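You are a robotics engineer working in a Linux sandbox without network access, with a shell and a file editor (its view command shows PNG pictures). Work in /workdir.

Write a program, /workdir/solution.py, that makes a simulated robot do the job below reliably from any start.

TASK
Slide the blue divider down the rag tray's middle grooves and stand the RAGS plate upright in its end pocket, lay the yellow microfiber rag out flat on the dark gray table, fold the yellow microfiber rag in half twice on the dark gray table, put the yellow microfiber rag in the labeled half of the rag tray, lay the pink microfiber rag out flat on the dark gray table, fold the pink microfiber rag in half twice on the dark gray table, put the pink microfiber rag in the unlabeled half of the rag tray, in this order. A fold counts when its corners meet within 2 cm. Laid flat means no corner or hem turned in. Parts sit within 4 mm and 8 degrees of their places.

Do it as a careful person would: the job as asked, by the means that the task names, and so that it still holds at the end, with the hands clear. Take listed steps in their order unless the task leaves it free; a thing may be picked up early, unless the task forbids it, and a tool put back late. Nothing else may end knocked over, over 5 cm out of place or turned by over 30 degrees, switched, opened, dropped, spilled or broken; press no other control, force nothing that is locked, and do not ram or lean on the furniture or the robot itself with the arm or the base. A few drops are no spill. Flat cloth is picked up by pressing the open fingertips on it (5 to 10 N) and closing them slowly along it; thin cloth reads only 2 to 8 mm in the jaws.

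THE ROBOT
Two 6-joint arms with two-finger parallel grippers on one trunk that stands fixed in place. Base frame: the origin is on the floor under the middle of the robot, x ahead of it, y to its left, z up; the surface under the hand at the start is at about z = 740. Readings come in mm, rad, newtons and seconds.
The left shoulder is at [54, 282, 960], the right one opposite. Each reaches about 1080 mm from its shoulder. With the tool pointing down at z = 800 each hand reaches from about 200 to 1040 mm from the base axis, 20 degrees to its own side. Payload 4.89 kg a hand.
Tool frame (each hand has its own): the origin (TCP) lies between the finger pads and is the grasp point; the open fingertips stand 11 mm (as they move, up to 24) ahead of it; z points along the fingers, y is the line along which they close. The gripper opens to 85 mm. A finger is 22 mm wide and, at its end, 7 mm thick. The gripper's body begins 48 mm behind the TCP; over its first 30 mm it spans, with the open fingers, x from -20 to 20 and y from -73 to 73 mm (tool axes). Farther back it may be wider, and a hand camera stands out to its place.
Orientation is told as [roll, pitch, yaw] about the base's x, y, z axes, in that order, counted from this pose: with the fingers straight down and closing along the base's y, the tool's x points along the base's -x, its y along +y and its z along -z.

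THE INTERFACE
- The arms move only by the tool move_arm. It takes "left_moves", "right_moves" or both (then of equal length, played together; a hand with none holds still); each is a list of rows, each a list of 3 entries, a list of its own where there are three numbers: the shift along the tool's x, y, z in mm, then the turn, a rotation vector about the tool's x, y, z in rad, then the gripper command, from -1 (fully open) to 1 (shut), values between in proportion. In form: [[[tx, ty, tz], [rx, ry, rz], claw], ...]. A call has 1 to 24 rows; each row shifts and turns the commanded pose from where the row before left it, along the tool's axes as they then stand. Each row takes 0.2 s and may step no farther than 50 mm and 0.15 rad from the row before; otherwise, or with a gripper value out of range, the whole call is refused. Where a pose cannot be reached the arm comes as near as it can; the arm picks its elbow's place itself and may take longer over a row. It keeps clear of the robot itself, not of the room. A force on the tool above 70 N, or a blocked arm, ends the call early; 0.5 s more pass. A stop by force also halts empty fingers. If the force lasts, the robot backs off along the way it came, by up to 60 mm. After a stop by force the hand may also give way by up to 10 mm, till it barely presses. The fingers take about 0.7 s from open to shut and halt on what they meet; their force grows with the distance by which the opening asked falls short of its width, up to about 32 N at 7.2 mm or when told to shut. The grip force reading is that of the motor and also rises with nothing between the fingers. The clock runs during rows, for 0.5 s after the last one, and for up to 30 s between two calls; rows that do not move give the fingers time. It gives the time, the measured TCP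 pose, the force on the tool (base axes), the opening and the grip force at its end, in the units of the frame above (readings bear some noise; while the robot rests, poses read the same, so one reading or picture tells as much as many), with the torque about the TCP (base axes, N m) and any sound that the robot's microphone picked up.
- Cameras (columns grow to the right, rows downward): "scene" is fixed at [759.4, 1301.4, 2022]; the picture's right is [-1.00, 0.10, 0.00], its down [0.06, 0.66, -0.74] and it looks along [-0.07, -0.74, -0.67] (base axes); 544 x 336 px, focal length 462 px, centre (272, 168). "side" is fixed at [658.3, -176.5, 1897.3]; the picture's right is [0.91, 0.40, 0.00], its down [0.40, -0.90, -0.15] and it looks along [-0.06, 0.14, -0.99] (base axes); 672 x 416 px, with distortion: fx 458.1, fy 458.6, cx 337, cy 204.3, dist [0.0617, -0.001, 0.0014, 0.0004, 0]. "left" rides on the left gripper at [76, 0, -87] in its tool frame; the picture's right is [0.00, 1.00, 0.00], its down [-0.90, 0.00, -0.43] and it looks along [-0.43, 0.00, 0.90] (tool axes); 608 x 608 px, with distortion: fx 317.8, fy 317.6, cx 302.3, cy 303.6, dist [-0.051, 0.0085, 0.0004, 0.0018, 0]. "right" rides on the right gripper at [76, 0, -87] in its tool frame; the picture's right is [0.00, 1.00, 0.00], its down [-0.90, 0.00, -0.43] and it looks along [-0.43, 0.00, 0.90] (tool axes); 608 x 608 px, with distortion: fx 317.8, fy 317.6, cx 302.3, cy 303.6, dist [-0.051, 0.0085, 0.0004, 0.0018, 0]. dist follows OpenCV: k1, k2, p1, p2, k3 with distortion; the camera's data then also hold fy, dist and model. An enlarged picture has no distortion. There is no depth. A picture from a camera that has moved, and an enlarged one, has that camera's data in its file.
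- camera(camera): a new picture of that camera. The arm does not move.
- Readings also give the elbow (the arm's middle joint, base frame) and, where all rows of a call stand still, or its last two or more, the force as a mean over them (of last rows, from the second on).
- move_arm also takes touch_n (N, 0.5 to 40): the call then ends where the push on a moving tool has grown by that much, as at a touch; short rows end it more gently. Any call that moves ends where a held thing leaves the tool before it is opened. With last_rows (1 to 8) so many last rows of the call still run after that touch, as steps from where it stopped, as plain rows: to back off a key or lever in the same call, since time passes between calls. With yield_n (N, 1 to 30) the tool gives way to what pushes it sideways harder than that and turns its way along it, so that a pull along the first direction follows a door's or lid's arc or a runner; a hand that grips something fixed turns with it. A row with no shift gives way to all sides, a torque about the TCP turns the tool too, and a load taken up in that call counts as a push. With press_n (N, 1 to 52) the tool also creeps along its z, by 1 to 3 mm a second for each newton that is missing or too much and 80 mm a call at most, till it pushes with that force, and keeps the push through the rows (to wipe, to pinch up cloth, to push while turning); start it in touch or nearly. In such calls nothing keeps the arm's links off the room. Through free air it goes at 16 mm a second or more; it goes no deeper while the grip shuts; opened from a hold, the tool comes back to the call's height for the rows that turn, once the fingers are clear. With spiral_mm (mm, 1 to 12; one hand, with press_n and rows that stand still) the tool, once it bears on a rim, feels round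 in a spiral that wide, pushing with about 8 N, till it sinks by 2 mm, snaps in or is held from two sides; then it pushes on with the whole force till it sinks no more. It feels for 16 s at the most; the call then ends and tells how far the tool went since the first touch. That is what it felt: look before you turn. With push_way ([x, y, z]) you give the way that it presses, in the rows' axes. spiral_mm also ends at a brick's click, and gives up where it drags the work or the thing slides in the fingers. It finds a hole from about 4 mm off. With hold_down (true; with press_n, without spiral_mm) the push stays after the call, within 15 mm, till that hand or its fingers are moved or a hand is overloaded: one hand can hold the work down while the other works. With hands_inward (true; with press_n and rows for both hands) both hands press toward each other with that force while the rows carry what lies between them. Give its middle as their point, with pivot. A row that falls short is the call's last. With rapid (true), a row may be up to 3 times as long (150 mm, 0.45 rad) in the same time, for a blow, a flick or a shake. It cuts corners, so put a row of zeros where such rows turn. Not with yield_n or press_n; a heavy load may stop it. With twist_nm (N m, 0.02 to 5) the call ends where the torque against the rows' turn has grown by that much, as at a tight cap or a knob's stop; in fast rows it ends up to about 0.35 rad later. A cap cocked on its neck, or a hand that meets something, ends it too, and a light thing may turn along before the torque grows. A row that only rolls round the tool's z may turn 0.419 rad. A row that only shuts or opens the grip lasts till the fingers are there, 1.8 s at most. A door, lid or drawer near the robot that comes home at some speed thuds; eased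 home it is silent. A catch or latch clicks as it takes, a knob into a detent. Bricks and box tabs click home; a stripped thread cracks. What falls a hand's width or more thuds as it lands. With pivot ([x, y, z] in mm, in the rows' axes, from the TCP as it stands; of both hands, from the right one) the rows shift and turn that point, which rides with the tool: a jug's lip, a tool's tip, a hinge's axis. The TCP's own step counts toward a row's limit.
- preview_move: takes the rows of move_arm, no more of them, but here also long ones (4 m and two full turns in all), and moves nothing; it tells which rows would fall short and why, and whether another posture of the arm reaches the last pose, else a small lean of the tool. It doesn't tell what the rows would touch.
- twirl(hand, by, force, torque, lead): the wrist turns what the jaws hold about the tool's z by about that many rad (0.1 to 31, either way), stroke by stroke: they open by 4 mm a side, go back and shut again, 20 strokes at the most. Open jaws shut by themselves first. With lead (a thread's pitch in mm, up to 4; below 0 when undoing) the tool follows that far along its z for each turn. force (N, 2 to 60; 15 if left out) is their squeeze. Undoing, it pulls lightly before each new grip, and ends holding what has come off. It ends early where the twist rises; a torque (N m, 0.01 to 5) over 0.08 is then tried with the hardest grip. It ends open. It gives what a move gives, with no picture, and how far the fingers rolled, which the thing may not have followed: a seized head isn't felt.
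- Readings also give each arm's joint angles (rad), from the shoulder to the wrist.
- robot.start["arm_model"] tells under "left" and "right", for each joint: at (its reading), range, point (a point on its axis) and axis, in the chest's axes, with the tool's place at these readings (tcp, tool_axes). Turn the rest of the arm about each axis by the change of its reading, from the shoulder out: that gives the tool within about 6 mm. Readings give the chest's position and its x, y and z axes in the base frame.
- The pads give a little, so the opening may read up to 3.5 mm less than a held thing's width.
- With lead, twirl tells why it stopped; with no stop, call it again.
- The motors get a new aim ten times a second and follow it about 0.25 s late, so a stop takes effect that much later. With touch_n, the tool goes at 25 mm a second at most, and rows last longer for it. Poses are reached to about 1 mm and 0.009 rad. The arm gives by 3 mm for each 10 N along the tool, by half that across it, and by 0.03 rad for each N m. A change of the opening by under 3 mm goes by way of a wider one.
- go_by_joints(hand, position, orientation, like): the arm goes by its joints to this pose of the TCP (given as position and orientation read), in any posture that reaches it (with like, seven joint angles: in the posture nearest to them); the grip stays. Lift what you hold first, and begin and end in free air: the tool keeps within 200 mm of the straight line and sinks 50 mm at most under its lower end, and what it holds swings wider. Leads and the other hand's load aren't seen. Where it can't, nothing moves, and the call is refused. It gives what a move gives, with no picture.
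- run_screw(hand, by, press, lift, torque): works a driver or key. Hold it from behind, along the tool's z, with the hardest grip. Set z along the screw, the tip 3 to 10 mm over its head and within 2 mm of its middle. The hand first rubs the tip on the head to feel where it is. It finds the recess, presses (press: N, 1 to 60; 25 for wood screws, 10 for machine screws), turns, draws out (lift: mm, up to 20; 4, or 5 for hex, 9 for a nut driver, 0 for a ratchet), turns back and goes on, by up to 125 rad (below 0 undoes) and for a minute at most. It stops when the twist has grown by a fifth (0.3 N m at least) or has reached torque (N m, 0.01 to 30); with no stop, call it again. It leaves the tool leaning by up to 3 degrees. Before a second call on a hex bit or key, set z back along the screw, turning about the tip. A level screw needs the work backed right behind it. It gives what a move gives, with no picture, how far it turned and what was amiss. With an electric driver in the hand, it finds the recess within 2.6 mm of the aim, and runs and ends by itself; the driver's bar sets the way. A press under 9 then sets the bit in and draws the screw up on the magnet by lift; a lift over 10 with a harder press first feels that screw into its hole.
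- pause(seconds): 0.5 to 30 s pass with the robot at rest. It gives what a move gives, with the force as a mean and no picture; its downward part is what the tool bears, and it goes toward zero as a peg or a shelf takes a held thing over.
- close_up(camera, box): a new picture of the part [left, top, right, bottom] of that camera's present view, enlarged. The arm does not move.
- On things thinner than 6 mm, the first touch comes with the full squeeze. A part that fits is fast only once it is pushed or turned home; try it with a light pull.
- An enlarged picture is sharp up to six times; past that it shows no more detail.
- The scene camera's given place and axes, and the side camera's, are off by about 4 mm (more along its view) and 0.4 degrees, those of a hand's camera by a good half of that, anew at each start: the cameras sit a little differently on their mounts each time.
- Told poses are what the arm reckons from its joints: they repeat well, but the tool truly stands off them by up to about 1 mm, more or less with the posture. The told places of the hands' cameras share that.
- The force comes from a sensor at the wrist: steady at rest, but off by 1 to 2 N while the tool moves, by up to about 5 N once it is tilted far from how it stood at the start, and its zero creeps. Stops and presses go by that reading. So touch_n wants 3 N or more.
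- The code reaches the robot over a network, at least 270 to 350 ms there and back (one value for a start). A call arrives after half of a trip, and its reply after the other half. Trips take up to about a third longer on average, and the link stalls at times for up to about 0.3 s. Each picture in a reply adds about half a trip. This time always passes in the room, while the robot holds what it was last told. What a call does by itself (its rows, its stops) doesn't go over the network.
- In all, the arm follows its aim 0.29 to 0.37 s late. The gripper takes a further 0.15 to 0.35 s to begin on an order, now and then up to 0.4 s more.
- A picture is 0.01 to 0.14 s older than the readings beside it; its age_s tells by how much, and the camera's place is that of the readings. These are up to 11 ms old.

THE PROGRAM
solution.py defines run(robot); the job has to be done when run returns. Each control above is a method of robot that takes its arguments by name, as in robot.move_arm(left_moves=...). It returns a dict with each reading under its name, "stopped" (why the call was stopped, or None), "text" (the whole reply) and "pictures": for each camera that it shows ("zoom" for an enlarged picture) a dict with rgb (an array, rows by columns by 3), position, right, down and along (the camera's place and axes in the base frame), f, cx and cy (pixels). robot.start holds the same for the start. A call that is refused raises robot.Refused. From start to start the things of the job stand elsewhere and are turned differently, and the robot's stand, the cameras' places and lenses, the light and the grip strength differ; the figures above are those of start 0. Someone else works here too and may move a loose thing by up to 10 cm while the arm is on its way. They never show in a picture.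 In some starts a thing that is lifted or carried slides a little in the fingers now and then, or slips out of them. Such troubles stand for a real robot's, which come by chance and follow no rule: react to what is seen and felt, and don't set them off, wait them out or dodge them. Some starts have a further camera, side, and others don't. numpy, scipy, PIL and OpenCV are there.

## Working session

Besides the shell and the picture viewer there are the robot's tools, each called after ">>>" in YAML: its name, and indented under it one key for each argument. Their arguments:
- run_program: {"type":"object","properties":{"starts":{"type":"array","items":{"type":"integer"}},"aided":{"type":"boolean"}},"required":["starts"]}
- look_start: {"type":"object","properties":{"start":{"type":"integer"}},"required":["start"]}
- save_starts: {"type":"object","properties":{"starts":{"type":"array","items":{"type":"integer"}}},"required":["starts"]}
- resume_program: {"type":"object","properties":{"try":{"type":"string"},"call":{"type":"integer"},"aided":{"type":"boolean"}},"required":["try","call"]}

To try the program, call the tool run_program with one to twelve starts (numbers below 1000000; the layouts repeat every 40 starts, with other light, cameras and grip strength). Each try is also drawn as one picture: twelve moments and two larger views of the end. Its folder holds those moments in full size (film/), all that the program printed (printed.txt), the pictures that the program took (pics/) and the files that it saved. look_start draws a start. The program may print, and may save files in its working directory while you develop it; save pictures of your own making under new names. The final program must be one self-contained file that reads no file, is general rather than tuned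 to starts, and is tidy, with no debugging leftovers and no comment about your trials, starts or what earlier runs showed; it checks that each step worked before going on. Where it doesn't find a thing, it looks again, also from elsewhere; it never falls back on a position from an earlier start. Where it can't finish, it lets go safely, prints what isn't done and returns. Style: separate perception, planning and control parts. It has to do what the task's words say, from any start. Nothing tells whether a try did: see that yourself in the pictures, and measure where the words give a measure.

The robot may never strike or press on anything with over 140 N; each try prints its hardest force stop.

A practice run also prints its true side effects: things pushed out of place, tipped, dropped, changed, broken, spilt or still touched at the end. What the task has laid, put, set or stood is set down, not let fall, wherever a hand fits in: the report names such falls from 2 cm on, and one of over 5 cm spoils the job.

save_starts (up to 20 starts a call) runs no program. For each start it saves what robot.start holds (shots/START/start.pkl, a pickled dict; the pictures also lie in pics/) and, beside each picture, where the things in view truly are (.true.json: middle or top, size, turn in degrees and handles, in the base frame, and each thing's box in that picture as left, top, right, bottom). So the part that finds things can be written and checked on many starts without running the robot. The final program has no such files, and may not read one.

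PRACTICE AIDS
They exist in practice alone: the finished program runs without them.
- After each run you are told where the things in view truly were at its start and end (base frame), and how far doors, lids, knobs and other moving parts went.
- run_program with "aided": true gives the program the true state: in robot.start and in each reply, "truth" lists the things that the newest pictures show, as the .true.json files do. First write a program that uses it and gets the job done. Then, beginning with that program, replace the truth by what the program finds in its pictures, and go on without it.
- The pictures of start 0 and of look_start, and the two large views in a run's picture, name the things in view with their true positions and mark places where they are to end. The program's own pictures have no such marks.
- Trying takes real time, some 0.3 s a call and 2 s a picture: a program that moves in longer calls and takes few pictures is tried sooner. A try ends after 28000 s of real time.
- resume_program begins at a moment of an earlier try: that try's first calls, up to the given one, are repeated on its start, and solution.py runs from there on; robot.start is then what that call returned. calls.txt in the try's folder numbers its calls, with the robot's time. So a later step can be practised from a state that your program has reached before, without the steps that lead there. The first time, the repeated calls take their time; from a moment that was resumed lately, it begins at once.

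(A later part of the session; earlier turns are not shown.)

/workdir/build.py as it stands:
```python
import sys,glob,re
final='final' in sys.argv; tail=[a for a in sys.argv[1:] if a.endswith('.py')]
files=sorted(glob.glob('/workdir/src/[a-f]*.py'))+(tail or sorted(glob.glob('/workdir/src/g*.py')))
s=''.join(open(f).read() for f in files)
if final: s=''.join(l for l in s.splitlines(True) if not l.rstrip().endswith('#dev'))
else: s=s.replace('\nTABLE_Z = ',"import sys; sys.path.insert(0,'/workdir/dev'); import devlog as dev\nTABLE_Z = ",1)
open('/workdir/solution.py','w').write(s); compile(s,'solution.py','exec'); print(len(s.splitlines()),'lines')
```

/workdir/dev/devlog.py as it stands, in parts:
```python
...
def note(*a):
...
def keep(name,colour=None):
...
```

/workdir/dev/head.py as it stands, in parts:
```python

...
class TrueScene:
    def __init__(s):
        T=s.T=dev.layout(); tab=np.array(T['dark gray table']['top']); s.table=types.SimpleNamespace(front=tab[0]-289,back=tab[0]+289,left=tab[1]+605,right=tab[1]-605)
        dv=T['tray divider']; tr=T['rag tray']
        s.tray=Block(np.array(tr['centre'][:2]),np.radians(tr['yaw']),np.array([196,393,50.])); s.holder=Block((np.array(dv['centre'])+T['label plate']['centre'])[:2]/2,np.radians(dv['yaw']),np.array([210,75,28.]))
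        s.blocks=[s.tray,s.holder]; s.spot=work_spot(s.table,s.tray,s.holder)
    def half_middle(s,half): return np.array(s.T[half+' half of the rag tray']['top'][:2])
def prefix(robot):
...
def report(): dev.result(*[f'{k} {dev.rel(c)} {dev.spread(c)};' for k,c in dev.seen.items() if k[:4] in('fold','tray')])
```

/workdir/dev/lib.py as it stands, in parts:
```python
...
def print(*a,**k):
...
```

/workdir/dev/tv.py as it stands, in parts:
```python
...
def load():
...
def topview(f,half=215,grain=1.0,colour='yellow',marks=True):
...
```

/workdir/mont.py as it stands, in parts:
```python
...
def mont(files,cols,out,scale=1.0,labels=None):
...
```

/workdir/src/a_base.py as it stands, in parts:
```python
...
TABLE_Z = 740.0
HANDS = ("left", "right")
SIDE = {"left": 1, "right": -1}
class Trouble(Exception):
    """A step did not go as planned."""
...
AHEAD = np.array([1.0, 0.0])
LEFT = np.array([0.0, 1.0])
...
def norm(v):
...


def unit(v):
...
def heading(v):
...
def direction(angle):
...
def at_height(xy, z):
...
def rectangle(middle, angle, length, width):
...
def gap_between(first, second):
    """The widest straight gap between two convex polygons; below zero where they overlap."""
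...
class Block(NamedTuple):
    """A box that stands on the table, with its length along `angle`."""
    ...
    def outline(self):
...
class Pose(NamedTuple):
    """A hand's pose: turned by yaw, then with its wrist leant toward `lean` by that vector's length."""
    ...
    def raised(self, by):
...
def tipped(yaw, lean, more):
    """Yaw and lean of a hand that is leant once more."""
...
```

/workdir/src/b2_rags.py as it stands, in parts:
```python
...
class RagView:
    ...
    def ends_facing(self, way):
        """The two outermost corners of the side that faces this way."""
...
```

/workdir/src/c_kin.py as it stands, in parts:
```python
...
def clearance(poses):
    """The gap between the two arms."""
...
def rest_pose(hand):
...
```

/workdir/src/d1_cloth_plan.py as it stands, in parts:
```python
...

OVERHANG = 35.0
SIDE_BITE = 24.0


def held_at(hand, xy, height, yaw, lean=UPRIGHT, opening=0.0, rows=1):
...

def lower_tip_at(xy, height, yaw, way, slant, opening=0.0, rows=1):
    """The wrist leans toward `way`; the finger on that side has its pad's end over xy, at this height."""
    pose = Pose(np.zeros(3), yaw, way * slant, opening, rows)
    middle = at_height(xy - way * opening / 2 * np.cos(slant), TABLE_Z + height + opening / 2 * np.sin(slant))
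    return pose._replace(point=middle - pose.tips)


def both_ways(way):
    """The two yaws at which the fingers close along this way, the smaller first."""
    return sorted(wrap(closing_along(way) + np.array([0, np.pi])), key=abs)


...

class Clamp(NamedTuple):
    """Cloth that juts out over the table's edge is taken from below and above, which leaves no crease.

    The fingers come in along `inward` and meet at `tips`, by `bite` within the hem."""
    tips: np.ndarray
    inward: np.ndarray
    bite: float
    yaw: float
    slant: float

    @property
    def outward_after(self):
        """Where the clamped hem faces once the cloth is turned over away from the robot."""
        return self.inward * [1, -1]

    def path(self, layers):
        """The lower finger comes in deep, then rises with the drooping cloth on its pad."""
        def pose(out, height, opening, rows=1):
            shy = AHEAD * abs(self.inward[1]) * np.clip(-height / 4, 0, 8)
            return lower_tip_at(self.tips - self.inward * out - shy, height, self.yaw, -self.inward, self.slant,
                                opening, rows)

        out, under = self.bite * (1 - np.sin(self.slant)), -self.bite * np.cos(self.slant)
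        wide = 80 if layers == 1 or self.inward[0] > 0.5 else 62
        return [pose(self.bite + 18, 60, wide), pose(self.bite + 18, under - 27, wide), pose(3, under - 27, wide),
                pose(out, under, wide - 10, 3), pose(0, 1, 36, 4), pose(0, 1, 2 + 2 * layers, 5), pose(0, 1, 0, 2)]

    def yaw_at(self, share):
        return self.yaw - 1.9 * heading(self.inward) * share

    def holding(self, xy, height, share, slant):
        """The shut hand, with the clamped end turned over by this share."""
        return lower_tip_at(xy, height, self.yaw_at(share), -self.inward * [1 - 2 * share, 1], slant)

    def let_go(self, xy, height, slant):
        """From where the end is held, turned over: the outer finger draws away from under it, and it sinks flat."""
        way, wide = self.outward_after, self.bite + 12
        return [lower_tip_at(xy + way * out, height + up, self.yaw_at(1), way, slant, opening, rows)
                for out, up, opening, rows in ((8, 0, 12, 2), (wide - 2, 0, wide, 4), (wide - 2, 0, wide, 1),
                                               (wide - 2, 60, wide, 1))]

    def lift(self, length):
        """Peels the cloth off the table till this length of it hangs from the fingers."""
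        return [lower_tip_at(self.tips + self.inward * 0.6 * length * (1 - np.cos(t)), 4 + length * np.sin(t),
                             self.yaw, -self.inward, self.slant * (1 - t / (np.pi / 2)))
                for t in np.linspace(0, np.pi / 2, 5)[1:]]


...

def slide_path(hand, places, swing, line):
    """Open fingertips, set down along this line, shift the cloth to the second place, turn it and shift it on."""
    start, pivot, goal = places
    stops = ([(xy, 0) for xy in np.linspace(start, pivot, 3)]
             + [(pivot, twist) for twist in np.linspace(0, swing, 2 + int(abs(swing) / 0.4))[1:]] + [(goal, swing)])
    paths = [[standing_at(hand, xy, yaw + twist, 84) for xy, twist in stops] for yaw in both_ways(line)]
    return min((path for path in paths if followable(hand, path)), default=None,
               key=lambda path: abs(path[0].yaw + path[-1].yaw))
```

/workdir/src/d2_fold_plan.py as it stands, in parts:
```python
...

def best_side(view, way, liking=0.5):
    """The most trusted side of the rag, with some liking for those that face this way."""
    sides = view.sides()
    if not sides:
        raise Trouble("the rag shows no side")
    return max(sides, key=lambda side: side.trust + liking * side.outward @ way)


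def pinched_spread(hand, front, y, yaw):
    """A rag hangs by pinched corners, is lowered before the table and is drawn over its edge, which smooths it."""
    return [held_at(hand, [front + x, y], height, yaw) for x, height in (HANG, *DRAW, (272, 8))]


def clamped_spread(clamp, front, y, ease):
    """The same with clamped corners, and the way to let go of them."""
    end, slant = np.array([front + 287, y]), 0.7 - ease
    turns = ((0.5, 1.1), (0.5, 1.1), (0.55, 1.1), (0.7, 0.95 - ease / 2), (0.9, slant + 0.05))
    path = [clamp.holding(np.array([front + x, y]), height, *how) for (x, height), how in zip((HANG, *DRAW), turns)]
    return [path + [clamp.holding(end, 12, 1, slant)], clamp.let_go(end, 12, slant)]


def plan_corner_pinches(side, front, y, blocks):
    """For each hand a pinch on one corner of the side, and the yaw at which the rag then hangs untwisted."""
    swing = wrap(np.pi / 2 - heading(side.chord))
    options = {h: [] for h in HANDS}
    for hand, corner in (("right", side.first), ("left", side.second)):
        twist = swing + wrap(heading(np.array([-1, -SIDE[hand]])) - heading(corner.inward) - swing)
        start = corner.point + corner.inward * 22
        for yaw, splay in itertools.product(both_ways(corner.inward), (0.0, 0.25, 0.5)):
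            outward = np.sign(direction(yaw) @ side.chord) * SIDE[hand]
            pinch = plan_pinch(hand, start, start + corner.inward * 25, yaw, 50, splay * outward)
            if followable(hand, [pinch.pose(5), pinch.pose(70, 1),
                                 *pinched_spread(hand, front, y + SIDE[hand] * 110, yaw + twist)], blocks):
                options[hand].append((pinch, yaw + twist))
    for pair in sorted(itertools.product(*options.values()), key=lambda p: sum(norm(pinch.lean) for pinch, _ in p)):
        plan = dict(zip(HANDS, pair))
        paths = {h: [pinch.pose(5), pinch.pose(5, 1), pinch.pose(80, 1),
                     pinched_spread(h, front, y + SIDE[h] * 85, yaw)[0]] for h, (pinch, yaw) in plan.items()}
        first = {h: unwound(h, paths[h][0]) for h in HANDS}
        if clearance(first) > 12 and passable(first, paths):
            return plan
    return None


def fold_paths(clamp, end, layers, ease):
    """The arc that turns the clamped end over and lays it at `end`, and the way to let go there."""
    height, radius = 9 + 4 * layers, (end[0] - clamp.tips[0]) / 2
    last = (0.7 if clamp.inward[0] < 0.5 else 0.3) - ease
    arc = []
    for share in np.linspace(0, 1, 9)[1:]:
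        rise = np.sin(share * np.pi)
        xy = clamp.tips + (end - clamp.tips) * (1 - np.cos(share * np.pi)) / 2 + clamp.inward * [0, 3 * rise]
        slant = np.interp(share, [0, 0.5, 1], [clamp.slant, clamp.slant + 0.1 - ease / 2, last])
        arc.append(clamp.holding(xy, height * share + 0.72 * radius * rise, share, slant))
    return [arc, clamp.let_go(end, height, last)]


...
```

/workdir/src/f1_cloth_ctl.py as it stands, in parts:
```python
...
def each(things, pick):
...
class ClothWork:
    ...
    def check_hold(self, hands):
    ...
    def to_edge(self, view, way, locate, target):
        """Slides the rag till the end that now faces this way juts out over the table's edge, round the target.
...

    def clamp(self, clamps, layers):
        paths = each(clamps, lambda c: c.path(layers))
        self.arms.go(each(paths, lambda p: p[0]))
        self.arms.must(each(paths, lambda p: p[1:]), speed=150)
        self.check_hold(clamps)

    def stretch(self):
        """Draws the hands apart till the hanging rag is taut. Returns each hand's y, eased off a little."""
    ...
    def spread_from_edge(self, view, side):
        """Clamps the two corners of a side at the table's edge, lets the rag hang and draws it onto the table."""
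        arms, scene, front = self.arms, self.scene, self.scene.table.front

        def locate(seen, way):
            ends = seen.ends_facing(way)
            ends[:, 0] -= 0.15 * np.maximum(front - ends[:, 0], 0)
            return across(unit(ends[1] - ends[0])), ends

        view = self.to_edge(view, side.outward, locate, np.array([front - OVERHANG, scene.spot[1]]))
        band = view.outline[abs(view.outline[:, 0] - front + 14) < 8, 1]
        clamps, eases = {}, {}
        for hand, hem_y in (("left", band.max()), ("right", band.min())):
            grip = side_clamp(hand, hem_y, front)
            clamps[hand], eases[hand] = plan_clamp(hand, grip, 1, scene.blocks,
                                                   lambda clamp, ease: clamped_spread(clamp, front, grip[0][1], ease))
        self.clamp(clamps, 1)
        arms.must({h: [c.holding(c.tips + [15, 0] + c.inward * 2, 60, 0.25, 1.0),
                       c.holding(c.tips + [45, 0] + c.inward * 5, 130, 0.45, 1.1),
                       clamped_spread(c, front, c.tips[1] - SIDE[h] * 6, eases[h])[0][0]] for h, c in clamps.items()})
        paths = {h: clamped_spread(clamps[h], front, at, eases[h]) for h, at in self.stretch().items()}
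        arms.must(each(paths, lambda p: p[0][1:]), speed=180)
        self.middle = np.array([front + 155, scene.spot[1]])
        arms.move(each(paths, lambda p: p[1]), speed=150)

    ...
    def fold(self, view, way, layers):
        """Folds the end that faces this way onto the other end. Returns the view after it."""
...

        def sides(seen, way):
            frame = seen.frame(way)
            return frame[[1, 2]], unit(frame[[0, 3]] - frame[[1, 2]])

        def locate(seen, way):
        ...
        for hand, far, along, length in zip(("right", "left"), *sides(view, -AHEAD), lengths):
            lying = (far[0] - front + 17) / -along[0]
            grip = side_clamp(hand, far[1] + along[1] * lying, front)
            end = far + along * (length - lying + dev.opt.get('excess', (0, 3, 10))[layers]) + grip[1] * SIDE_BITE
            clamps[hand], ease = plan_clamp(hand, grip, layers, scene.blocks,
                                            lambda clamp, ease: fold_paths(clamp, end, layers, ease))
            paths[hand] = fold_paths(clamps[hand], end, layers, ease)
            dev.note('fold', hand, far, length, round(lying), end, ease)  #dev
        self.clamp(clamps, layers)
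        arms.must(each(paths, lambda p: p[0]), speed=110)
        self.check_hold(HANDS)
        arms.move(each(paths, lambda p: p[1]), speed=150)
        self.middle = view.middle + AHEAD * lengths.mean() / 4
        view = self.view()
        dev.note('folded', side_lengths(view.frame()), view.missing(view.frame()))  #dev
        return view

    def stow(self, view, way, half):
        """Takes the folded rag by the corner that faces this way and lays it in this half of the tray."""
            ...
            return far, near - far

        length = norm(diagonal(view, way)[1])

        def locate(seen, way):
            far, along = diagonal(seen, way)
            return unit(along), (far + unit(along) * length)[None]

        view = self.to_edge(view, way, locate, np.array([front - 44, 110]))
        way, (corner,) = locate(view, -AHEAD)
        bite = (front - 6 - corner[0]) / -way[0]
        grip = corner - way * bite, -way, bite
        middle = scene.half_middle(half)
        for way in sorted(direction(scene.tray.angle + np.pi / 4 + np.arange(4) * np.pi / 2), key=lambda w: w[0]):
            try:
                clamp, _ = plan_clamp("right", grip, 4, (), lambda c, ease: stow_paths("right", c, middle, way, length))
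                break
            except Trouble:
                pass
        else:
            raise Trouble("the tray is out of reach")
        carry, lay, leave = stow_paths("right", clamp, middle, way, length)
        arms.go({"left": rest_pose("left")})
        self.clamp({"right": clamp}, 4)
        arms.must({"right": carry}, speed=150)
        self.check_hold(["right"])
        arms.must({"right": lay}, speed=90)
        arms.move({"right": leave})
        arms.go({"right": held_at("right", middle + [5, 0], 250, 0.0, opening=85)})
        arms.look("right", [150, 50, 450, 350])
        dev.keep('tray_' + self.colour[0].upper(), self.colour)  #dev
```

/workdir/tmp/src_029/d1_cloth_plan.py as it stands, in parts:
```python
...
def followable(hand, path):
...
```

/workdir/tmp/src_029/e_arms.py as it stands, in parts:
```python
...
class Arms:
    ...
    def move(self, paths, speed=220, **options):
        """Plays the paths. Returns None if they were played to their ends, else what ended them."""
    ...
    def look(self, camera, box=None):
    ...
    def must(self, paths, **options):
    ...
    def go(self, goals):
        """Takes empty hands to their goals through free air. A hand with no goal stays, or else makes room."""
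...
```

```bash
cd /workdir; python3 - <<'E'
import re
f='src/d1_cloth_plan.py'; s=open(f).read()
s=s.replace('OVERHANG = 35.0\nSIDE_BITE = 24.0\n','OVERHANG = 25.0\nGRIP_INSET = 27.0\n')
a=s.index('def lower_tip_at'); b=s.index('def both_ways'); s=s[:a]+s[b:]
a=s.index('class Clamp'); b=s.index('def slide_path')
s=s[:a]+'''class Clamp(NamedTuple):
    """Cloth that juts out over the table's edge is taken from below and above, which leaves no crease.

    The fingers meet at `tips`, by `bite` within the hem. The wrist leans toward the robot by `slant` as they do,
    and toward it by `last_slant` (below zero: away) where they let go; all along it leans left by `splay`."""
    tips: np.ndarray
    bite: float
    yaw: float
    splay: float
    slant: float
    last_slant: float

    def pose(self, xy, height, slant, opening=0.0, rows=1, finger=-1):
        """The pose with the end of the near (-1) or far (1) finger's pad over xy, at this height."""
        pose = Pose(np.zeros(3), *tipped(self.yaw, LEFT * self.splay, -AHEAD * slant), opening, rows)
        closing = np.array([np.cos(slant), 0, np.sin(slant)])
        return pose._replace(point=at_height(xy, TABLE_Z + height) - finger * closing * opening / 2 - pose.tips)

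    def path(self, layers):
        """The lower finger comes in deep, then rises with the drooping cloth on its pad."""
        under, top = -self.bite * np.cos(self.slant), 4 + 9 * abs(np.sin(self.splay))
        rows = ((self.bite + 16, 30, 74, 1), (self.bite + 16, under - 20, 74, 1), (6, under - 20, 74, 1),
                (4 + self.bite * (1 - np.sin(self.slant)), under, 70, 3), (5, top - 2, 48, 3), (0, top, 36, 1),
                (0, top, 2 + 2 * layers, 5), (0, top, 0, 2))
        return [self.pose(self.tips - AHEAD * out, height, self.slant, opening, count)
                for out, height, opening, count in rows]

    def let_go(self, xy, height):
        """From where the end is held, turned over: the far finger draws away from under it, and it sinks flat."""
        wide = self.bite + 12
        rows = ((0, 0, 0, 1), (10, 0, 12, 2), (wide + 2, 0, wide, 4), (wide + 2, 0, wide, 1), (wide + 2, 60, wide, 1))
        return [self.pose(xy + AHEAD * out, height + up, self.last_slant, opening, count, finger=1)
                for out, up, opening, count in rows]

    def lift(self, length):
        """Peels the cloth off the table till this length of it hangs from the fingers."""
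        return [self.pose(self.tips + AHEAD * 0.6 * length * (1 - np.cos(t)), 4 + length * np.sin(t),
                          self.slant * (1 - t / (np.pi / 2))) for t in np.linspace(0, np.pi / 2, 5)[1:]]


def clamp_choices(hand, tips, bite, blocks, then):
    """For each splay, the most level clamp that the arm can follow through, with its cost.

    then(hand, clamp) gives the paths that come after it."""
    for splay in (0.0, -0.25, -0.4, -0.55, 0.8 * SIDE[hand]):
        for yaw in SIDE[hand] * np.array([-np.pi / 2, np.pi / 2]):
            clamps = (Clamp(tips, bite, yaw, splay, slant, 0.0) for slant in np.arange(0.7, 0.44, -0.05))
            first = next((c for c in clamps if followable(hand, c.path(1), blocks)), None)
            clamps = (first._replace(last_slant=slant) for slant in np.arange(-0.2, 0.45, 0.1) if first)
            clamp = next((c for c in clamps if followable(hand, c.path(1)[-1:] + sum(then(hand, c), []), blocks)), None)
            if clamp:
                yield splay ** 2 + 3 * (0.7 - clamp.slant) + clamp.last_slant + 0.2, clamp
                break


def plan_clamps(grips, blocks, then):
    """A clamp for each hand's grip (tips, bite), such that the arms keep clear of each other; or None."""
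    choices = [clamp_choices(hand, *grip, blocks, then) for hand, grip in grips.items()]
    for chosen in sorted(itertools.product(*choices), key=lambda pair: sum(cost for cost, _ in pair)):
        clamps = {hand: clamp for hand, (_, clamp) in zip(grips, chosen)}
        paths = [[{h: pose} for pose in c.path(1) + sum(then(h, c), [])] for h, c in clamps.items()]
        if len(grips) == 1 or all(clearance({**a, **b}) > 8 for a, b in zip(*paths)):
            return clamps
    return None


'''+s[b:]
open(f,'w').write(s)
f='src/d2_fold_plan.py'; s=open(f).read()
a=s.index('HANG = '); b=s.index('def best_side')
s=s[:a]+'''SPREAD = ((60.0, 320.0), (-30.0, 305.0), (-30.0, 225.0), (110.0, 115.0), (195.0, 35.0))
SPREAD_END = 276.0


def work_spot(table, blocks):
    """The middle of a free place at the table's front edge where both hands can clamp a rag, as central as may be."""
    for y in np.arange(40, table.left - 165, 15):
        room = rectangle(np.array([table.front + 150, y]), 0, 316, 330)
        grips = {h: (np.array([table.front + 3, y + SIDE[h] * 135]), OVERHANG + 3) for h in HANDS}
        if (all(gap_between(room, block.outline) > 0 for block in blocks)
                and plan_clamps(grips, blocks, lambda hand, c: clamped_spread(c, table.front, c.tips[1] - SIDE[hand] * 15))):
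            return np.array([table.front + 180, y])
    raise Trouble("there is no room on the table to lay out a rag")


'''+s[b:]
a=s.index('def pinched_spread'); b=s.index('def plan_corner_pinches')
s=s[:a]+'''def pinched_spread(hand, front, y, yaw):
    """A rag hangs by pinched corners, is lowered before the table and is drawn over its edge, which smooths it."""
    return [held_at(hand, [front + x, y], height, yaw) for x, height in (*SPREAD, (SPREAD_END, 8))]


def clamped_spread(clamp, front, y):
    """The same with clamped corners, and the way to let go of them."""
    slants = [max(clamp.last_slant, 0) * share for share in (0.5, 0, 0, 0.5, 1)]
    release = clamp.let_go(np.array([front + SPREAD_END, y]), 14)
    path = [clamp.pose(np.array([front + x, y]), height, slant) for (x, height), slant in zip(SPREAD, slants)]
    return [path + release[:1], release[1:]]


'''+s[b:]
a=s.index('def fold_paths')
s=s[:a]+'''def fold_paths(clamp, end, layers):
    """The arc that turns the clamped end over and lays it at `end`, and the way to let go there."""
    height, radius = 14 + 2 * layers, (end[0] - clamp.tips[0]) / 2
    arc = [clamp.pose(clamp.tips + (end - clamp.tips) * (1 - np.cos(t)) / 2,
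                      4 + (height - 4) * t / np.pi + 0.72 * radius * np.sin(t),
                      np.interp(t, [0, np.pi / 2, np.pi], [clamp.slant, max(0, clamp.last_slant), clamp.last_slant]))
           for t in np.linspace(0, np.pi, 9)[1:]]
    return [arc, clamp.let_go(end, height)[1:]]


def stow_paths(hand, clamp, middle, way, diagonal):
    """Lifts a folded rag by a corner, carries it and lays it along a diagonal of its half of the tray."""
    end, hang = middle + way * (diagonal / 2 - clamp.bite - 5), diagonal - clamp.bite
    yaw = clamp.yaw + heading(-way)

    def pose(back, height, slant=0.0, opening=0.0, rows=1):
        return held_at(hand, end - way * back, height, yaw, way * slant, opening, rows)

    lift = clamp.lift(hang)
    return [lift + [lift[-1].raised(85), pose(hang - 10, hang + 85), pose(hang - 10, hang + 15)],
            [pose(hang - 35, hang - 2), pose(0.55 * hang, 0.72 * hang, 0.15), pose(0.22 * hang, 0.38 * hang, 0.2),
             pose(0, 19, 0.2)],
            [pose(0, 19, 0.2, 18, 3), pose(0, 19, 0.2, 18), pose(-2, 64, 0.15, 18, 5), pose(-2, 115, 0, 18)]]
'''
open(f,'w').write(s)
f='src/f1_cloth_ctl.py'; s=open(f).read()
a=s.index("        band = view.outline"); b=s.index("        arms.must(each(paths, lambda p: p[0][1:]), speed=180)")
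s=s[:a]+'''        grips = {}
        for hand, end in zip(("right", "left"), view.ends_facing(-AHEAD)):
            tips = np.array([front + 3, end[1] - SIDE[hand] * GRIP_INSET])
            hem = view.outline[abs(view.outline[:, 1] - tips[1]) < 3, 0].min()
            grips[hand] = tips, np.clip(3 + 1.2 * (front - hem), 20, 36)
        clamps = self.plan(grips, lambda hand, clamp: clamped_spread(clamp, front, clamp.tips[1]))
        self.clamp(clamps, 1)
        arms.must({h: c.lift(120)[:2] + clamped_spread(c, front, c.tips[1] - SIDE[h] * 6)[0][:1]
                   for h, c in clamps.items()})
        paths = {h: clamped_spread(clamps[h], front, at) for h, at in self.stretch().items()}
'''+s[b:]
s=s.replace("0.15 * np.maximum(front","0.2 * np.maximum(front")
s=s.replace('''    def clamp(self, clamps, layers):''','''    def plan(self, grips, then):
        clamps = plan_clamps(grips, self.scene.blocks, then)
        if clamps is None:
            raise Trouble("the rag's end is out of reach")
        dev.note('clamps', *[np.round([*c.tips, *c[1:]], 2).tolist() for c in clamps.values()])  #dev
        return clamps

    def clamp(self, clamps, layers):''')
a=s.index("        def sides(seen, way):"); b=s.index("        self.clamp(clamps, layers)\n        arms.must(each(paths, lambda p: p[0]), speed=110)")
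s=s[:a]+'''        def locate(seen, way):
            frame = seen.frame(way)
            ways = unit(frame[[0, 3]] - frame[[1, 2]])
            return unit(ways.sum(0)), frame[[1, 2]] + ways * lengths

        view = self.to_edge(view, way, locate, np.array([front - OVERHANG, scene.spot[1]]))
        near, far = locate(view, -AHEAD)[1], view.frame()[[1, 2]]
        inset = GRIP_INSET / norm(far[1] - far[0])
        shares = {"right": inset, "left": 1 - inset} if layers == 1 else {"right" if front < 470 else "left": 0.5}
        grips, ends = {}, {}
        for hand, share in shares.items():
            hem, goal = (right + (left - right) * share for right, left in (near, far))
            along = unit(goal - hem)
            bite = (front + 3 - hem[0]) / along[0]
            grips[hand] = hem + along * bite, bite
            ends[hand] = goal - along * (bite + dev.opt.get('excess', (0, 4, 18))[layers])
        clamps = self.plan(grips, lambda hand, clamp: fold_paths(clamp, ends[hand], layers))
        paths = {h: fold_paths(clamp, ends[h], layers) for h, clamp in clamps.items()}
'''+s[b:]
s=s.replace("        self.check_hold(HANDS)\n        arms.move(each(paths, lambda p: p[1]), speed=150)","        self.check_hold(clamps)\n        arms.move(each(paths, lambda p: p[1]), speed=150)")
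a=s.index("        view = self.to_edge(view, way, locate, np.array([front - 44, 110]))"); b=s.index("        arms.go({\"left\": rest_pose(\"left\")})")
s=s[:a]+'''        view = self.to_edge(view, way, locate, np.array([front - 34, min(scene.spot[1], 100)]))
        way, (corner,) = locate(view, -AHEAD)
        bite = (front + 3 - corner[0]) / -way[0]
        middle = scene.half_middle(half)
        for way in sorted(direction(scene.tray.angle + np.pi / 4 + np.arange(4) * np.pi / 2), key=lambda w: w[0]):
            clamps = plan_clamps({"right": (corner + AHEAD * bite, bite)}, (),
                                 lambda hand, clamp: stow_paths(hand, clamp, middle, way, length))
            if clamps:
                break
        else:
            raise Trouble("the tray is out of reach")
        carry, lay, leave = stow_paths("right", clamps["right"], middle, way, length)
'''+s[b:]
s=s.replace('self.clamp({"right": clamp}, 4)','self.clamp(clamps, 4)')
open(f,'w').write(s)
f='dev/head.py'; s=open(f).read()
s=s.replace("front=tab[0]-289,back=tab[0]+289,left=tab[1]+605,right=tab[1]-605","front=tab[0]-300,back=tab[0]+300,left=tab[1]+615,right=tab[1]-615").replace("work_spot(s.table,s.tray,s.holder)","work_spot(s.table,s.blocks)")
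open(f,'w').write(s)
E
cat > tmp/feas.py <<'E'
import sys; sys.path.insert(0,'/workdir/dev'); from tv import *
import time
def scene(n):
    T={t['name']:t for t in pickle.load(open(f'/workdir/shots/{n}/truth.pkl','rb'))}; tab=T['dark gray table']['top']
    table=types.SimpleNamespace(front=tab[0]-300,left=tab[1]+615); dv=T['tray divider']; tr=T['rag tray']
    return table,[L.Block(np.array(tr['centre'][:2]),np.radians(tr['yaw']),np.array([196,393,50.])),L.Block((np.array(dv['centre'])+T['label plate']['centre'])[:2]/2,np.radians(dv['yaw']),np.array([210,75,28.]))]
if __name__=='__main__':
  for n in range(20):
    table,B=scene(n); t0=time.time(); f=table.front; out=[]
    try: spot=L.work_spot(table,B)
    except L.Trouble: print(n,f,'none'); continue
    t1=time.time()
    for kind,hs in(('spread',{'left':120,'right':-120}),('fold',{'left':120,'right':-120}),('fold2',{'left':0}),('fold2',{'right':0})):
        C=L.plan_clamps({h:(np.array([f+3,spot[1]+w]),28) for h,w in hs.items()},B,(lambda h,c:L.clamped_spread(c,f,c.tips[1])) if kind=='spread' else (lambda h,c:L.fold_paths(c,np.array([f+237,c.tips[1]]),1)))
        out.append(' '.join(f'{c.splay:+.2f}/{c.slant:.2f}/{c.last_slant:+.1f}' for c in C.values()) if C else '-'*15)
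    print(n,round(f),round(table.left),round(spot[1]),' | '.join(out),round(t1-t0,1),round(time.time()-t1,1))
E
python3 tmp/feas.py
```

```text
0 400 610 115 -0.25/0.65/-0.2 +0.00/0.70/-0.2 | -0.25/0.65/-0.2 +0.00/0.70/-0.2 | -0.25/0.70/-0.2 | +0.00/0.70/-0.2 0.3 0.7
1 400 510 40 -0.25/0.70/-0.2 +0.00/0.65/-0.2 | -0.25/0.70/-0.2 +0.00/0.65/-0.2 | +0.00/0.70/-0.2 | +0.00/0.70/-0.2 0.2 0.6
2 400 610 40 -0.25/0.70/-0.2 +0.00/0.65/-0.2 | -0.25/0.70/-0.2 +0.00/0.65/-0.2 | +0.00/0.70/-0.2 | +0.00/0.70/-0.2 0.2 0.6
3 500 560 40 +0.00/0.70/-0.2 +0.00/0.70/-0.2 | +0.00/0.70/-0.2 +0.00/0.70/-0.2 | +0.00/0.70/-0.2 | +0.00/0.70/-0.2 0.1 0.4
4 450 610 205 -0.25/0.60/-0.2 +0.00/0.70/-0.2 | -0.25/0.60/-0.2 +0.00/0.70/-0.2 | +0.00/0.65/-0.2 | -0.40/0.70/-0.2 0.2 0.5
5 400 460 40 -0.25/0.70/-0.2 +0.00/0.65/-0.2 | -0.25/0.70/-0.2 +0.00/0.65/-0.2 | +0.00/0.70/-0.2 | +0.00/0.70/-0.2 0.2 0.6
6 550 560 190 +0.00/0.70/-0.2 -0.40/0.70/-0.1 | +0.00/0.70/-0.2 -0.40/0.70/-0.2 | +0.00/0.70/-0.2 | -0.40/0.70/+0.0 0.2 0.7
7 350 660 40 -0.25/0.70/-0.2 +0.00/0.70/-0.2 | -0.25/0.70/-0.2 +0.00/0.70/-0.2 | +0.00/0.70/-0.2 | +0.00/0.70/-0.2 0.2 0.6
8 500 560 250 -0.25/0.70/-0.2 -0.40/0.70/-0.2 | -0.25/0.70/-0.2 -0.25/0.70/-0.2 | +0.00/0.70/-0.2 | -0.40/0.70/+0.0 0.2 0.6
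9 350 560 145 -0.40/0.65/-0.2 +0.00/0.70/-0.2 | -0.40/0.65/-0.2 +0.00/0.70/-0.2 | -0.25/0.70/-0.2 | +0.00/0.70/-0.2 0.2 0.6
10 550 510 40 +0.00/0.70/-0.2 -0.25/0.70/-0.2 | +0.00/0.70/-0.2 +0.00/0.70/-0.2 | +0.00/0.70/-0.2 | -0.25/0.70/-0.2 0.2 0.6
11 350 560 40 -0.25/0.70/-0.2 +0.00/0.70/+0.3 | -0.25/0.70/-0.2 +0.00/0.70/-0.2 | +0.00/0.70/-0.2 | +0.00/0.70/-0.2 0.3 0.6
12 400 660 40 -0.25/0.70/-0.2 +0.00/0.65/-0.2 | -0.25/0.70/-0.2 +0.00/0.65/-0.2 | +0.00/0.70/-0.2 | +0.00/0.70/-0.2 0.2 0.6
13 500 510 130 +0.00/0.70/-0.2 -0.25/0.70/-0.2 | +0.00/0.70/-0.2 +0.00/0.70/-0.2 | +0.00/0.70/-0.2 | -0.25/0.70/-0.2 0.2 0.5
14 400 510 145 -0.25/0.65/-0.2 +0.00/0.70/-0.2 | -0.25/0.65/-0.2 +0.00/0.70/-0.2 | -0.25/0.70/-0.2 | +0.00/0.70/-0.2 0.3 0.6
15 450 610 40 -0.25/0.70/-0.2 +0.00/0.65/-0.2 | -0.25/0.70/-0.2 +0.00/0.65/-0.2 | +0.00/0.70/-0.2 | +0.00/0.70/-0.2 0.3 0.7
16 450 510 85 +0.00/0.65/-0.2 +0.00/0.70/-0.2 | +0.00/0.65/-0.2 +0.00/0.70/-0.2 | -0.25/0.70/-0.2 | +0.00/0.70/-0.2 0.2 0.7
17 500 460 55 +0.00/0.70/-0.2 +0.00/0.70/+0.0 | +0.00/0.70/-0.2 +0.00/0.70/-0.2 | +0.00/0.70/-0.2 | +0.00/0.70/-0.2 0.3 0.6
18 450 660 70 -0.25/0.70/-0.2 +0.00/0.70/-0.2 | -0.25/0.70/-0.2 +0.00/0.70/-0.2 | -0.25/0.70/-0.2 | +0.00/0.70/-0.2 1.0 0.8
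19 400 560 40 -0.25/0.70/-0.2 +0.00/0.65/-0.2 | -0.25/0.70/-0.2 +0.00/0.65/-0.2 | +0.00/0.70/-0.2 | +0.00/0.70/-0.2 0.2 0.6
```

```bash
cd /workdir; sed -i 's/np.array(\[210,75,28.\])/np.array([210,75,dev.opt.get("holder",64.)])/' dev/head.py; cat > dev/t_a.py <<'E'
def run(robot):
    A,S,W=prefix(robot); W=W['yellow']; W.middle=np.array([600,92.])
    try:
        v=W.view(); v=W.fold(v,-AHEAD,1); dev.seen['fold1']=dev.seen['fold_Y']; v=W.fold(v,LEFT,2); W.stow(v,unit([1,1]),'labeled')
    except Trouble as e: dev.note('TROUBLE',e)
    report()
E
cat dev/head.py dev/t_a.py > tmp/t.py; python3 build.py tmp/t.py
```

```text
1066 lines
```

>>> resume_program:
  try: "011_start5"
  call: 51
  aided: true

```text
start 5: the program ran to its end; ended at 188 s after 31 calls; force stops 0; side effects: yellow rag is still touched; picture: runs/031_start5/film.png
truly, at the start (base frame, mm): rag tray middle [577.0, -434.0, 765.0], turned -10.0 degrees; tray divider middle [821.0, -219.0, 775.0], turned -91.0 degrees; label plate middle [777.0, -218.0, 775.0], turned -91.0 degrees; yellow microfiber rag middle [505.0, 171.0, 756.0], its own corners [[546.0, 241.0, 741.0], [463.0, 176.0, 763.0], [439.0, 50.0, 743.0], [585.0, 208.0, 742.0]], 29% lying open; dark gray table top [700.0, -155.0, 740.0], turned -90.0 degrees; labeled half of the rag tray top [562.0, -524.0, 743.0], turned -10.0 degrees; pink microfiber rag middle [788.0, 116.0, 763.0], its own corners [[846.0, 201.0, 741.0], [790.0, 142.0, 741.0], [868.0, 11.0, 754.0], [722.0, 134.0, 741.0]], 30% lying open; unlabeled half of the rag tray top [594.0, -335.0, 743.0], turned -10.0 degrees; divider holder middle [799.0, -219.0, 754.0], turned -91.0 degrees
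truly, at the end (base frame, mm): rag tray middle [577.0, -434.0, 765.0], turned -10.0 degrees; tray divider middle [821.0, -219.0, 775.0], turned -91.0 degrees; label plate middle [777.0, -218.0, 775.0], turned -91.0 degrees; yellow microfiber rag middle [534.0, 43.0, 761.0], its own corners [[494.0, 82.0, 844.0], [664.0, 58.0, 745.0], [670.0, 109.0, 743.0], [423.0, 99.0, 816.0]], 39% lying open; dark gray table top [700.0, -155.0, 740.0], turned -90.0 degrees; labeled half of the rag tray top [562.0, -524.0, 743.0], turned -10.0 degrees; pink microfiber rag middle [877.0, 333.0, 761.0], its own corners [[919.0, 422.0, 759.0], [920.0, 317.0, 741.0], [928.0, 231.0, 742.0], [825.0, 343.0, 741.0]], 21% lying open; unlabeled half of the rag tray top [594.0, -335.0, 743.0], turned -10.0 degrees; divider holder middle [799.0, -219.0, 754.0], turned -91.0 degrees
```

```bash
cd /workdir; cat > dev/lg.sh <<'E'
#!/bin/bash
# short log: drop routine move lines that ended normally
grep -vE "^\[[0-9.]+ #[0-9]+\] (view|slide):[0-9]+ n=[0-9]+( press_n)? [lr] [^a-z]*w[0-9.]+( [lr] [^a-z]*w[0-9.]+)?$" "$1" | grep -v "slide.*left the tool" | cut -c1-${2:-200}
E
chmod +x dev/lg.sh; dev/lg.sh runs/031_start5/log.txt; tail -1 tmp/results.txt
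```

```text
TOP 5 01_run_Y 1.0 749 [[458,246,741],[453,-47,741],[741,-57,746],[749,230,749]] sides [291, 293, 288, 287] max 414
to_edge [[ 76.1 -89.3]
 [ 81.  203.5]] 0.03
TOP 5 02_toedge_Y 0.96 749 [[392,191,722],[389,-100,722],[668,-103,746],[667,181,749]] sides [276, 291, 280, 284] max 403
to_edge [[   3.3 -143. ]
 [   0.3  148.4]] 0.01
clamps [403.0, -75.48, 24.96, 1.57, 0.0, 0.7, -0.2] [403.0, 160.53, 27.44, -1.57, -0.25, 0.7, -0.2]
[142.3 #13] clamp:908 n=8 l [379, 156, 804] F[-0.7, -1.0, -0.4] w74.5 r [380, -75, 807] F[0.3, 0.3, 2.3] w74.5
[147.9 #14] clamp:909 n=19 r [388, -75, 762] F[1.0, 0.6, 2.6] w2.1 l [388, 155, 764] F[-0.2, -1.5, 0.2] w2.5
[152.7 #15] fold:1002 n=19 r [645, -76, 779] F[-0.6, 0.2, 0.2] w2.1 l [638, 152, 779] F[0.2, 0.2, 0.6] w2.5
[155.4 #16] fold:1004 n=9 r [666, -75, 842] F[-0.1, -0.7, 0.8] w37.2 l [660, 152, 842] F[1.2, 0.4, -0.8] w39.1
TOP 5 03_fold_Y 0.5 761 [[623,186,760],[615,-101,745],[666,-107,744],[667,180,750]] sides [45, 287, 51, 287] max 296
folded [145.3 292.  143.1 294.7] [2.3 2.9 6.8 2.8]
to_edge [[147.1 147.6]
 [290.2 146.4]] 1.57
TOP 5 04_toedge_Y 0.5 757 [[375,77,757],[665,58,745],[670,109,743],[384,118,742]] sides [44, 290, 51, 286] max 297
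to_edge [[ -6.2 -67.5]
 [ -1.8  76.3]] 0.02
clamps [403.0, 43.7, 32.04, 1.57, 0.0, 0.7, -0.2]
[180.4 #29] clamp:908 n=8 l [526, 40, 1040] F[-0.3, -0.4, 0.3] w84.4 r [373, 44, 806] F[0.9, -0.2, 2.7] w74.9
[186.0 #30] clamp:909 n=19 r [387, 43, 763] F[2.5, 0.7, 5.3] w3.2
[188.2 #31] fold:1002 n=17 r [456, 43, 839] F[0.2, -0.8, 0.7] w2.5 right hand out of reach, approached as far as the arm can: row 6 (row 6: the arm would meet the other arm; short by 9.0 mm and 0.035 
TROUBLE right hand out of reach, approached as far as the arm can: row 6 (row 6: the arm would meet the other arm; short by 9.0 mm and 0.035 rad)
031_start5 fold_Y [[-20,146,10],[-28,-140,-5],[23,-146,-6],[24,140,0]] 296; fold1 [[-20,146,10],[-28,-140,-5],[23,-146,-6],[24,140,0]] 296;
```

```bash
cd /workdir; python3 - <<'E'
import sys; sys.path.insert(0,'/workdir/dev'); from tv import *
fs=[f'runs/031_start5/{n}.pkl' for n in('02_toedge_Y','03_fold_Y','04_toedge_Y')]
mont([topview(f,170,.8) for f in fs],3,'v/a.png',1)
E
```

```text
(no output)
```

View /workdir/v/a.png

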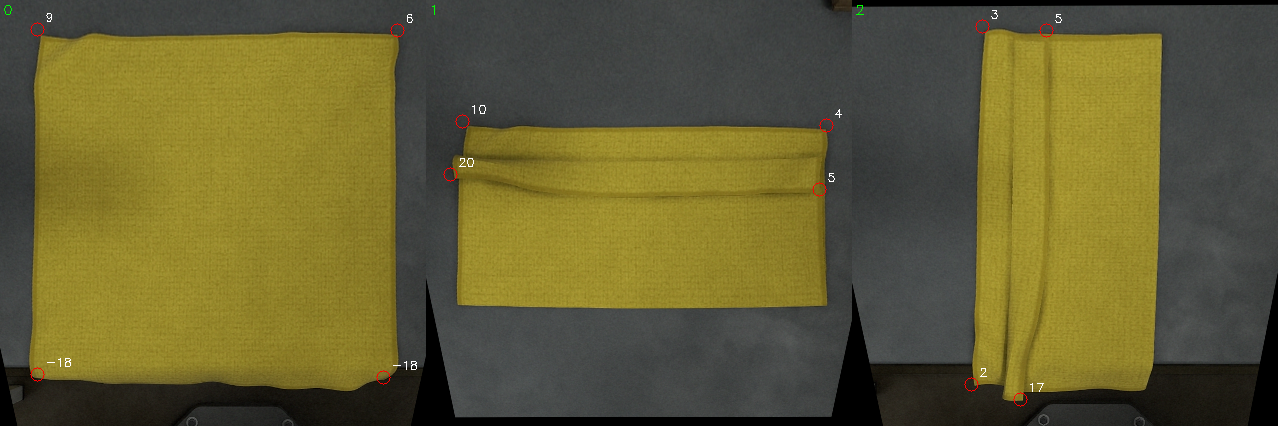

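```bash
cd /workdir; python3 - <<'E'
def sub(f,a,b):
    s=open(f).read(); assert a in s,(f,a); open(f,'w').write(s.replace(a,b,1))
f='src/d1_cloth_plan.py'; s=open(f).read(); a=s.index('    def let_go('); b=s.index('    def lift(')
open(f,'w').write(s[:a]+'''    def let_go(self, xy, layers):
        """From where the end is held, turned over onto so many layers in all: the near finger wipes it flat."""
        low, slant = 5 + 2.2 * layers + 10 * abs(np.sin(self.splay)), self.last_slant
        level = max(slant, 0.0)
        rows = ((0, 7, slant, 0, 1), (0, 6, slant, 12, 2), (2, 3, level, 26, 2), (self.bite + 8, 0, level, 26, 4),
                (self.bite + 8, 60, level, 26, 1))
        return [self.pose(xy + AHEAD * out, low + up, *how) for out, up, *how in rows]

'''+s[b:])
sub(f,'''opening=0.0, rows=1, finger=-1):
        """The pose with the end of the near (-1) or far (1) finger's pad over xy, at this height."""''','''opening=0.0, rows=1):
        """The pose with the end of the near finger's pad over xy, at this height."""''')
sub(f,"- finger * closing * opening / 2","+ closing * opening / 2")
f='src/d2_fold_plan.py'
sub(f,"SPREAD_END, y]), 14)","SPREAD_END, y]), 1)")
sub(f,"    height, radius = 14 + 2 * layers, (end[0] - clamp.tips[0]) / 2\n","    release = clamp.let_go(end, 2 * layers)\n    height, radius = release[0].tips[2] - TABLE_Z, (end[0] - clamp.tips[0]) / 2\n")
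sub(f,"clamp.let_go(end, height)[1:]]","release[1:]]")
f='src/f1_cloth_ctl.py'
sub(f,"        self.arms.go(each(paths, lambda p: p[0]))\n","        self.arms.go({h: paths[h][0] if h in paths else rest_pose(h) for h in HANDS})\n")
sub(f,'        arms.go({"left": rest_pose("left")})\n','')
sub(f,"        self.check_hold(clamps)\n        arms.move(each(paths, lambda p: p[1]), speed=150)","""        self.check_hold(clamps)
        for k in range(4 * dev.opt.get('film', 0)):  #dev
            arms.look('right', [154, 250, 454, 550]); dev.keep('rel'); arms.move(each(paths, lambda p: p[1][k:k + 1]), speed=150); paths = paths if k < 3 else each(paths, lambda p: [0, p[1][-1:]])  #dev
        arms.move(each(paths, lambda p: p[1]), speed=150)""")
sub('dev/t_a.py',"    try:","    dev.opt['film']=1\n    try:")
E
cat dev/head.py dev/t_a.py > tmp/t.py; python3 build.py tmp/t.py
```

```text
1070 lines
```

>>> resume_program:
  try: "011_start5"
  call: 51
  aided: true

```text
start 5: the program ran to its end; ended at 235 s after 61 calls; force stops 0; side effects: yellow rag is still touched; picture: runs/032_start5/film.png
truly, at the start (base frame, mm): rag tray middle [577.0, -434.0, 765.0], turned -10.0 degrees; tray divider middle [821.0, -219.0, 775.0], turned -91.0 degrees; label plate middle [777.0, -218.0, 775.0], turned -91.0 degrees; yellow microfiber rag middle [505.0, 171.0, 756.0], its own corners [[546.0, 241.0, 741.0], [463.0, 176.0, 763.0], [439.0, 50.0, 743.0], [585.0, 208.0, 742.0]], 29% lying open; dark gray table top [700.0, -155.0, 740.0], turned -90.0 degrees; labeled half of the rag tray top [562.0, -524.0, 743.0], turned -10.0 degrees; pink microfiber rag middle [788.0, 116.0, 763.0], its own corners [[846.0, 201.0, 741.0], [790.0, 142.0, 741.0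], [868.0, 11.0, 754.0], [722.0, 134.0, 741.0]], 30% lying open; unlabeled half of the rag tray top [594.0, -335.0, 743.0], turned -10.0 degrees; divider holder middle [799.0, -219.0, 754.0], turned -91.0 degrees
truly, at the end (base frame, mm): rag tray middle [577.0, -434.0, 765.0], turned -10.0 degrees; tray divider middle [821.0, -219.0, 775.0], turned -91.0 degrees; label plate middle [777.0, -218.0, 775.0], turned -91.0 degrees; yellow microfiber rag middle [513.0, 39.0, 745.0], its own corners [[410.0, 36.0, 748.0], [408.0, 40.0, 745.0], [416.0, 44.0, 741.0], [437.0, 50.0, 749.0]], 27% lying open; dark gray table top [700.0, -155.0, 740.0], turned -90.0 degrees; labeled half of the rag tray top [562.0, -524.0, 743.0], turned -10.0 degrees; pink microfiber rag middle [877.0, 333.0, 761.0], its own corners [[919.0, 422.0, 759.0], [920.0, 317.0, 741.0], [928.0, 231.0, 742.0], [825.0, 343.0, 741.0]], 21% lying open; unlabeled half of the rag tray top [594.0, -335.0, 743.0], turned -10.0 degrees
```

```bash
cd /workdir; dev/lg.sh runs/032_start5/log.txt | grep -v "fold:\|_rel"; tail -1 tmp/results.txt; python3 mont.py v/a.png 5 0.42 runs/032_start5/*_rel.jpg runs/032_start5/*_{fold,tray}_Y.jpg
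```

```text
TOP 5 01_run_Y 1.0 749 [[458,246,741],[453,-47,741],[741,-57,746],[749,230,749]] sides [291, 293, 288, 287] max 414
to_edge [[ 76.6 -89.3]
 [ 80.7 203.2]] 0.03
TOP 5 02_toedge_Y 0.97 749 [[392,194,723],[389,-99,722],[668,-103,746],[668,182,749]] sides [277, 293, 280, 285] max 406
to_edge [[   3.4 -142.6]
 [   0.2  151.3]] 0.01
clamps [403.0, -74.87, 24.92, 1.57, 0.0, 0.7, -0.2] [403.0, 163.08, 27.54, -1.57, -0.25, 0.7, -0.2]
[140.5 #12] clamp:910 n=8 l [379, 160, 804] F[-0.5, -1.2, -0.6] w73.9 r [381, -75, 806] F[0.5, 0.1, 1.8] w74.5
[146.1 #13] clamp:911 n=19 r [388, -75, 763] F[1.0, 0.4, 2.8] w2.1 l [388, 157, 765] F[0.9, -0.9, 2.3] w2.5
TOP 5 07_fold_Y 0.5 767 [[668,183,767],[675,-98,756],[667,-98,741],[657,191,750]] sides [21, 281, 17, 289] max 289
folded [142.1 297.4 151.1 293. ] [1.7 3.4 6.6 0.4]
to_edge [[152.9 151.4]
 [304.  152.2]] 1.58
TOP 5 08_toedge_Y 0.5 756 [[379,111,755],[664,110,756],[664,103,741],[377,92,726]] sides [34, 285, 16, 287] max 289
to_edge [[ -4.5 -73.6]
 [ -4.4  78.2]] 0.02
clamps [403.0, 41.66, 32.43, 1.57, 0.0, 0.7, -0.2]
[184.9 #35] clamp:910 n=8 l [478, 430, 1002] F[-0.1, 0.1, 0.0] w84.4 r [371, 41, 804] F[1.0, 0.2, 3.2] w73.9
[190.5 #36] clamp:911 n=19 r [388, 42, 763] F[1.1, 0.2, 4.5] w3.6
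TOP 5 13_fold_Y 0.26 775 [[662,101,747],[666,113,746],[662,102,741],[651,77,755]] sides [27, 12, 12, 30] max 40
folded [146.7 149.3 151.5 149.6] [5.3 4.  2.1 5. ]
to_edge [[300.2  68.7]] 2.38
TOP 5 14_toedge_Y 0.26 774 [[371,37,745],[367,40,744],[378,44,735],[400,51,749]] sides [32, 5, 14, 27] max 35
to_edge [[ 1.5 -0.8]] 0.02
[229.2 #60] clamp:910 n=8 l [479, 430, 1000] F[0.4, -0.7, -0.1] w84.4 r [368, 39, 806] F[0.4, 0.0, 2.9] w73.9
[234.8 #61] clamp:911 n=19 r [388, 39, 762] F[0.4, -0.4, 2.4] w0.0
TROUBLE the fingers hold nothing
032_start5 fold_Y [[2,3,0],[6,15,-1],[2,4,-6],[-9,-21,8]] 40; fold1 [[1,138,14],[8,-142,2],[0,-142,-12],[-10,146,-4]] 289;[ WARN:0@0.023] global loadsave.cpp:275 findDecoder imread_('runs/032_start5/*_tray_Y.jpg'): can't open/read file: check file path/integrity
```

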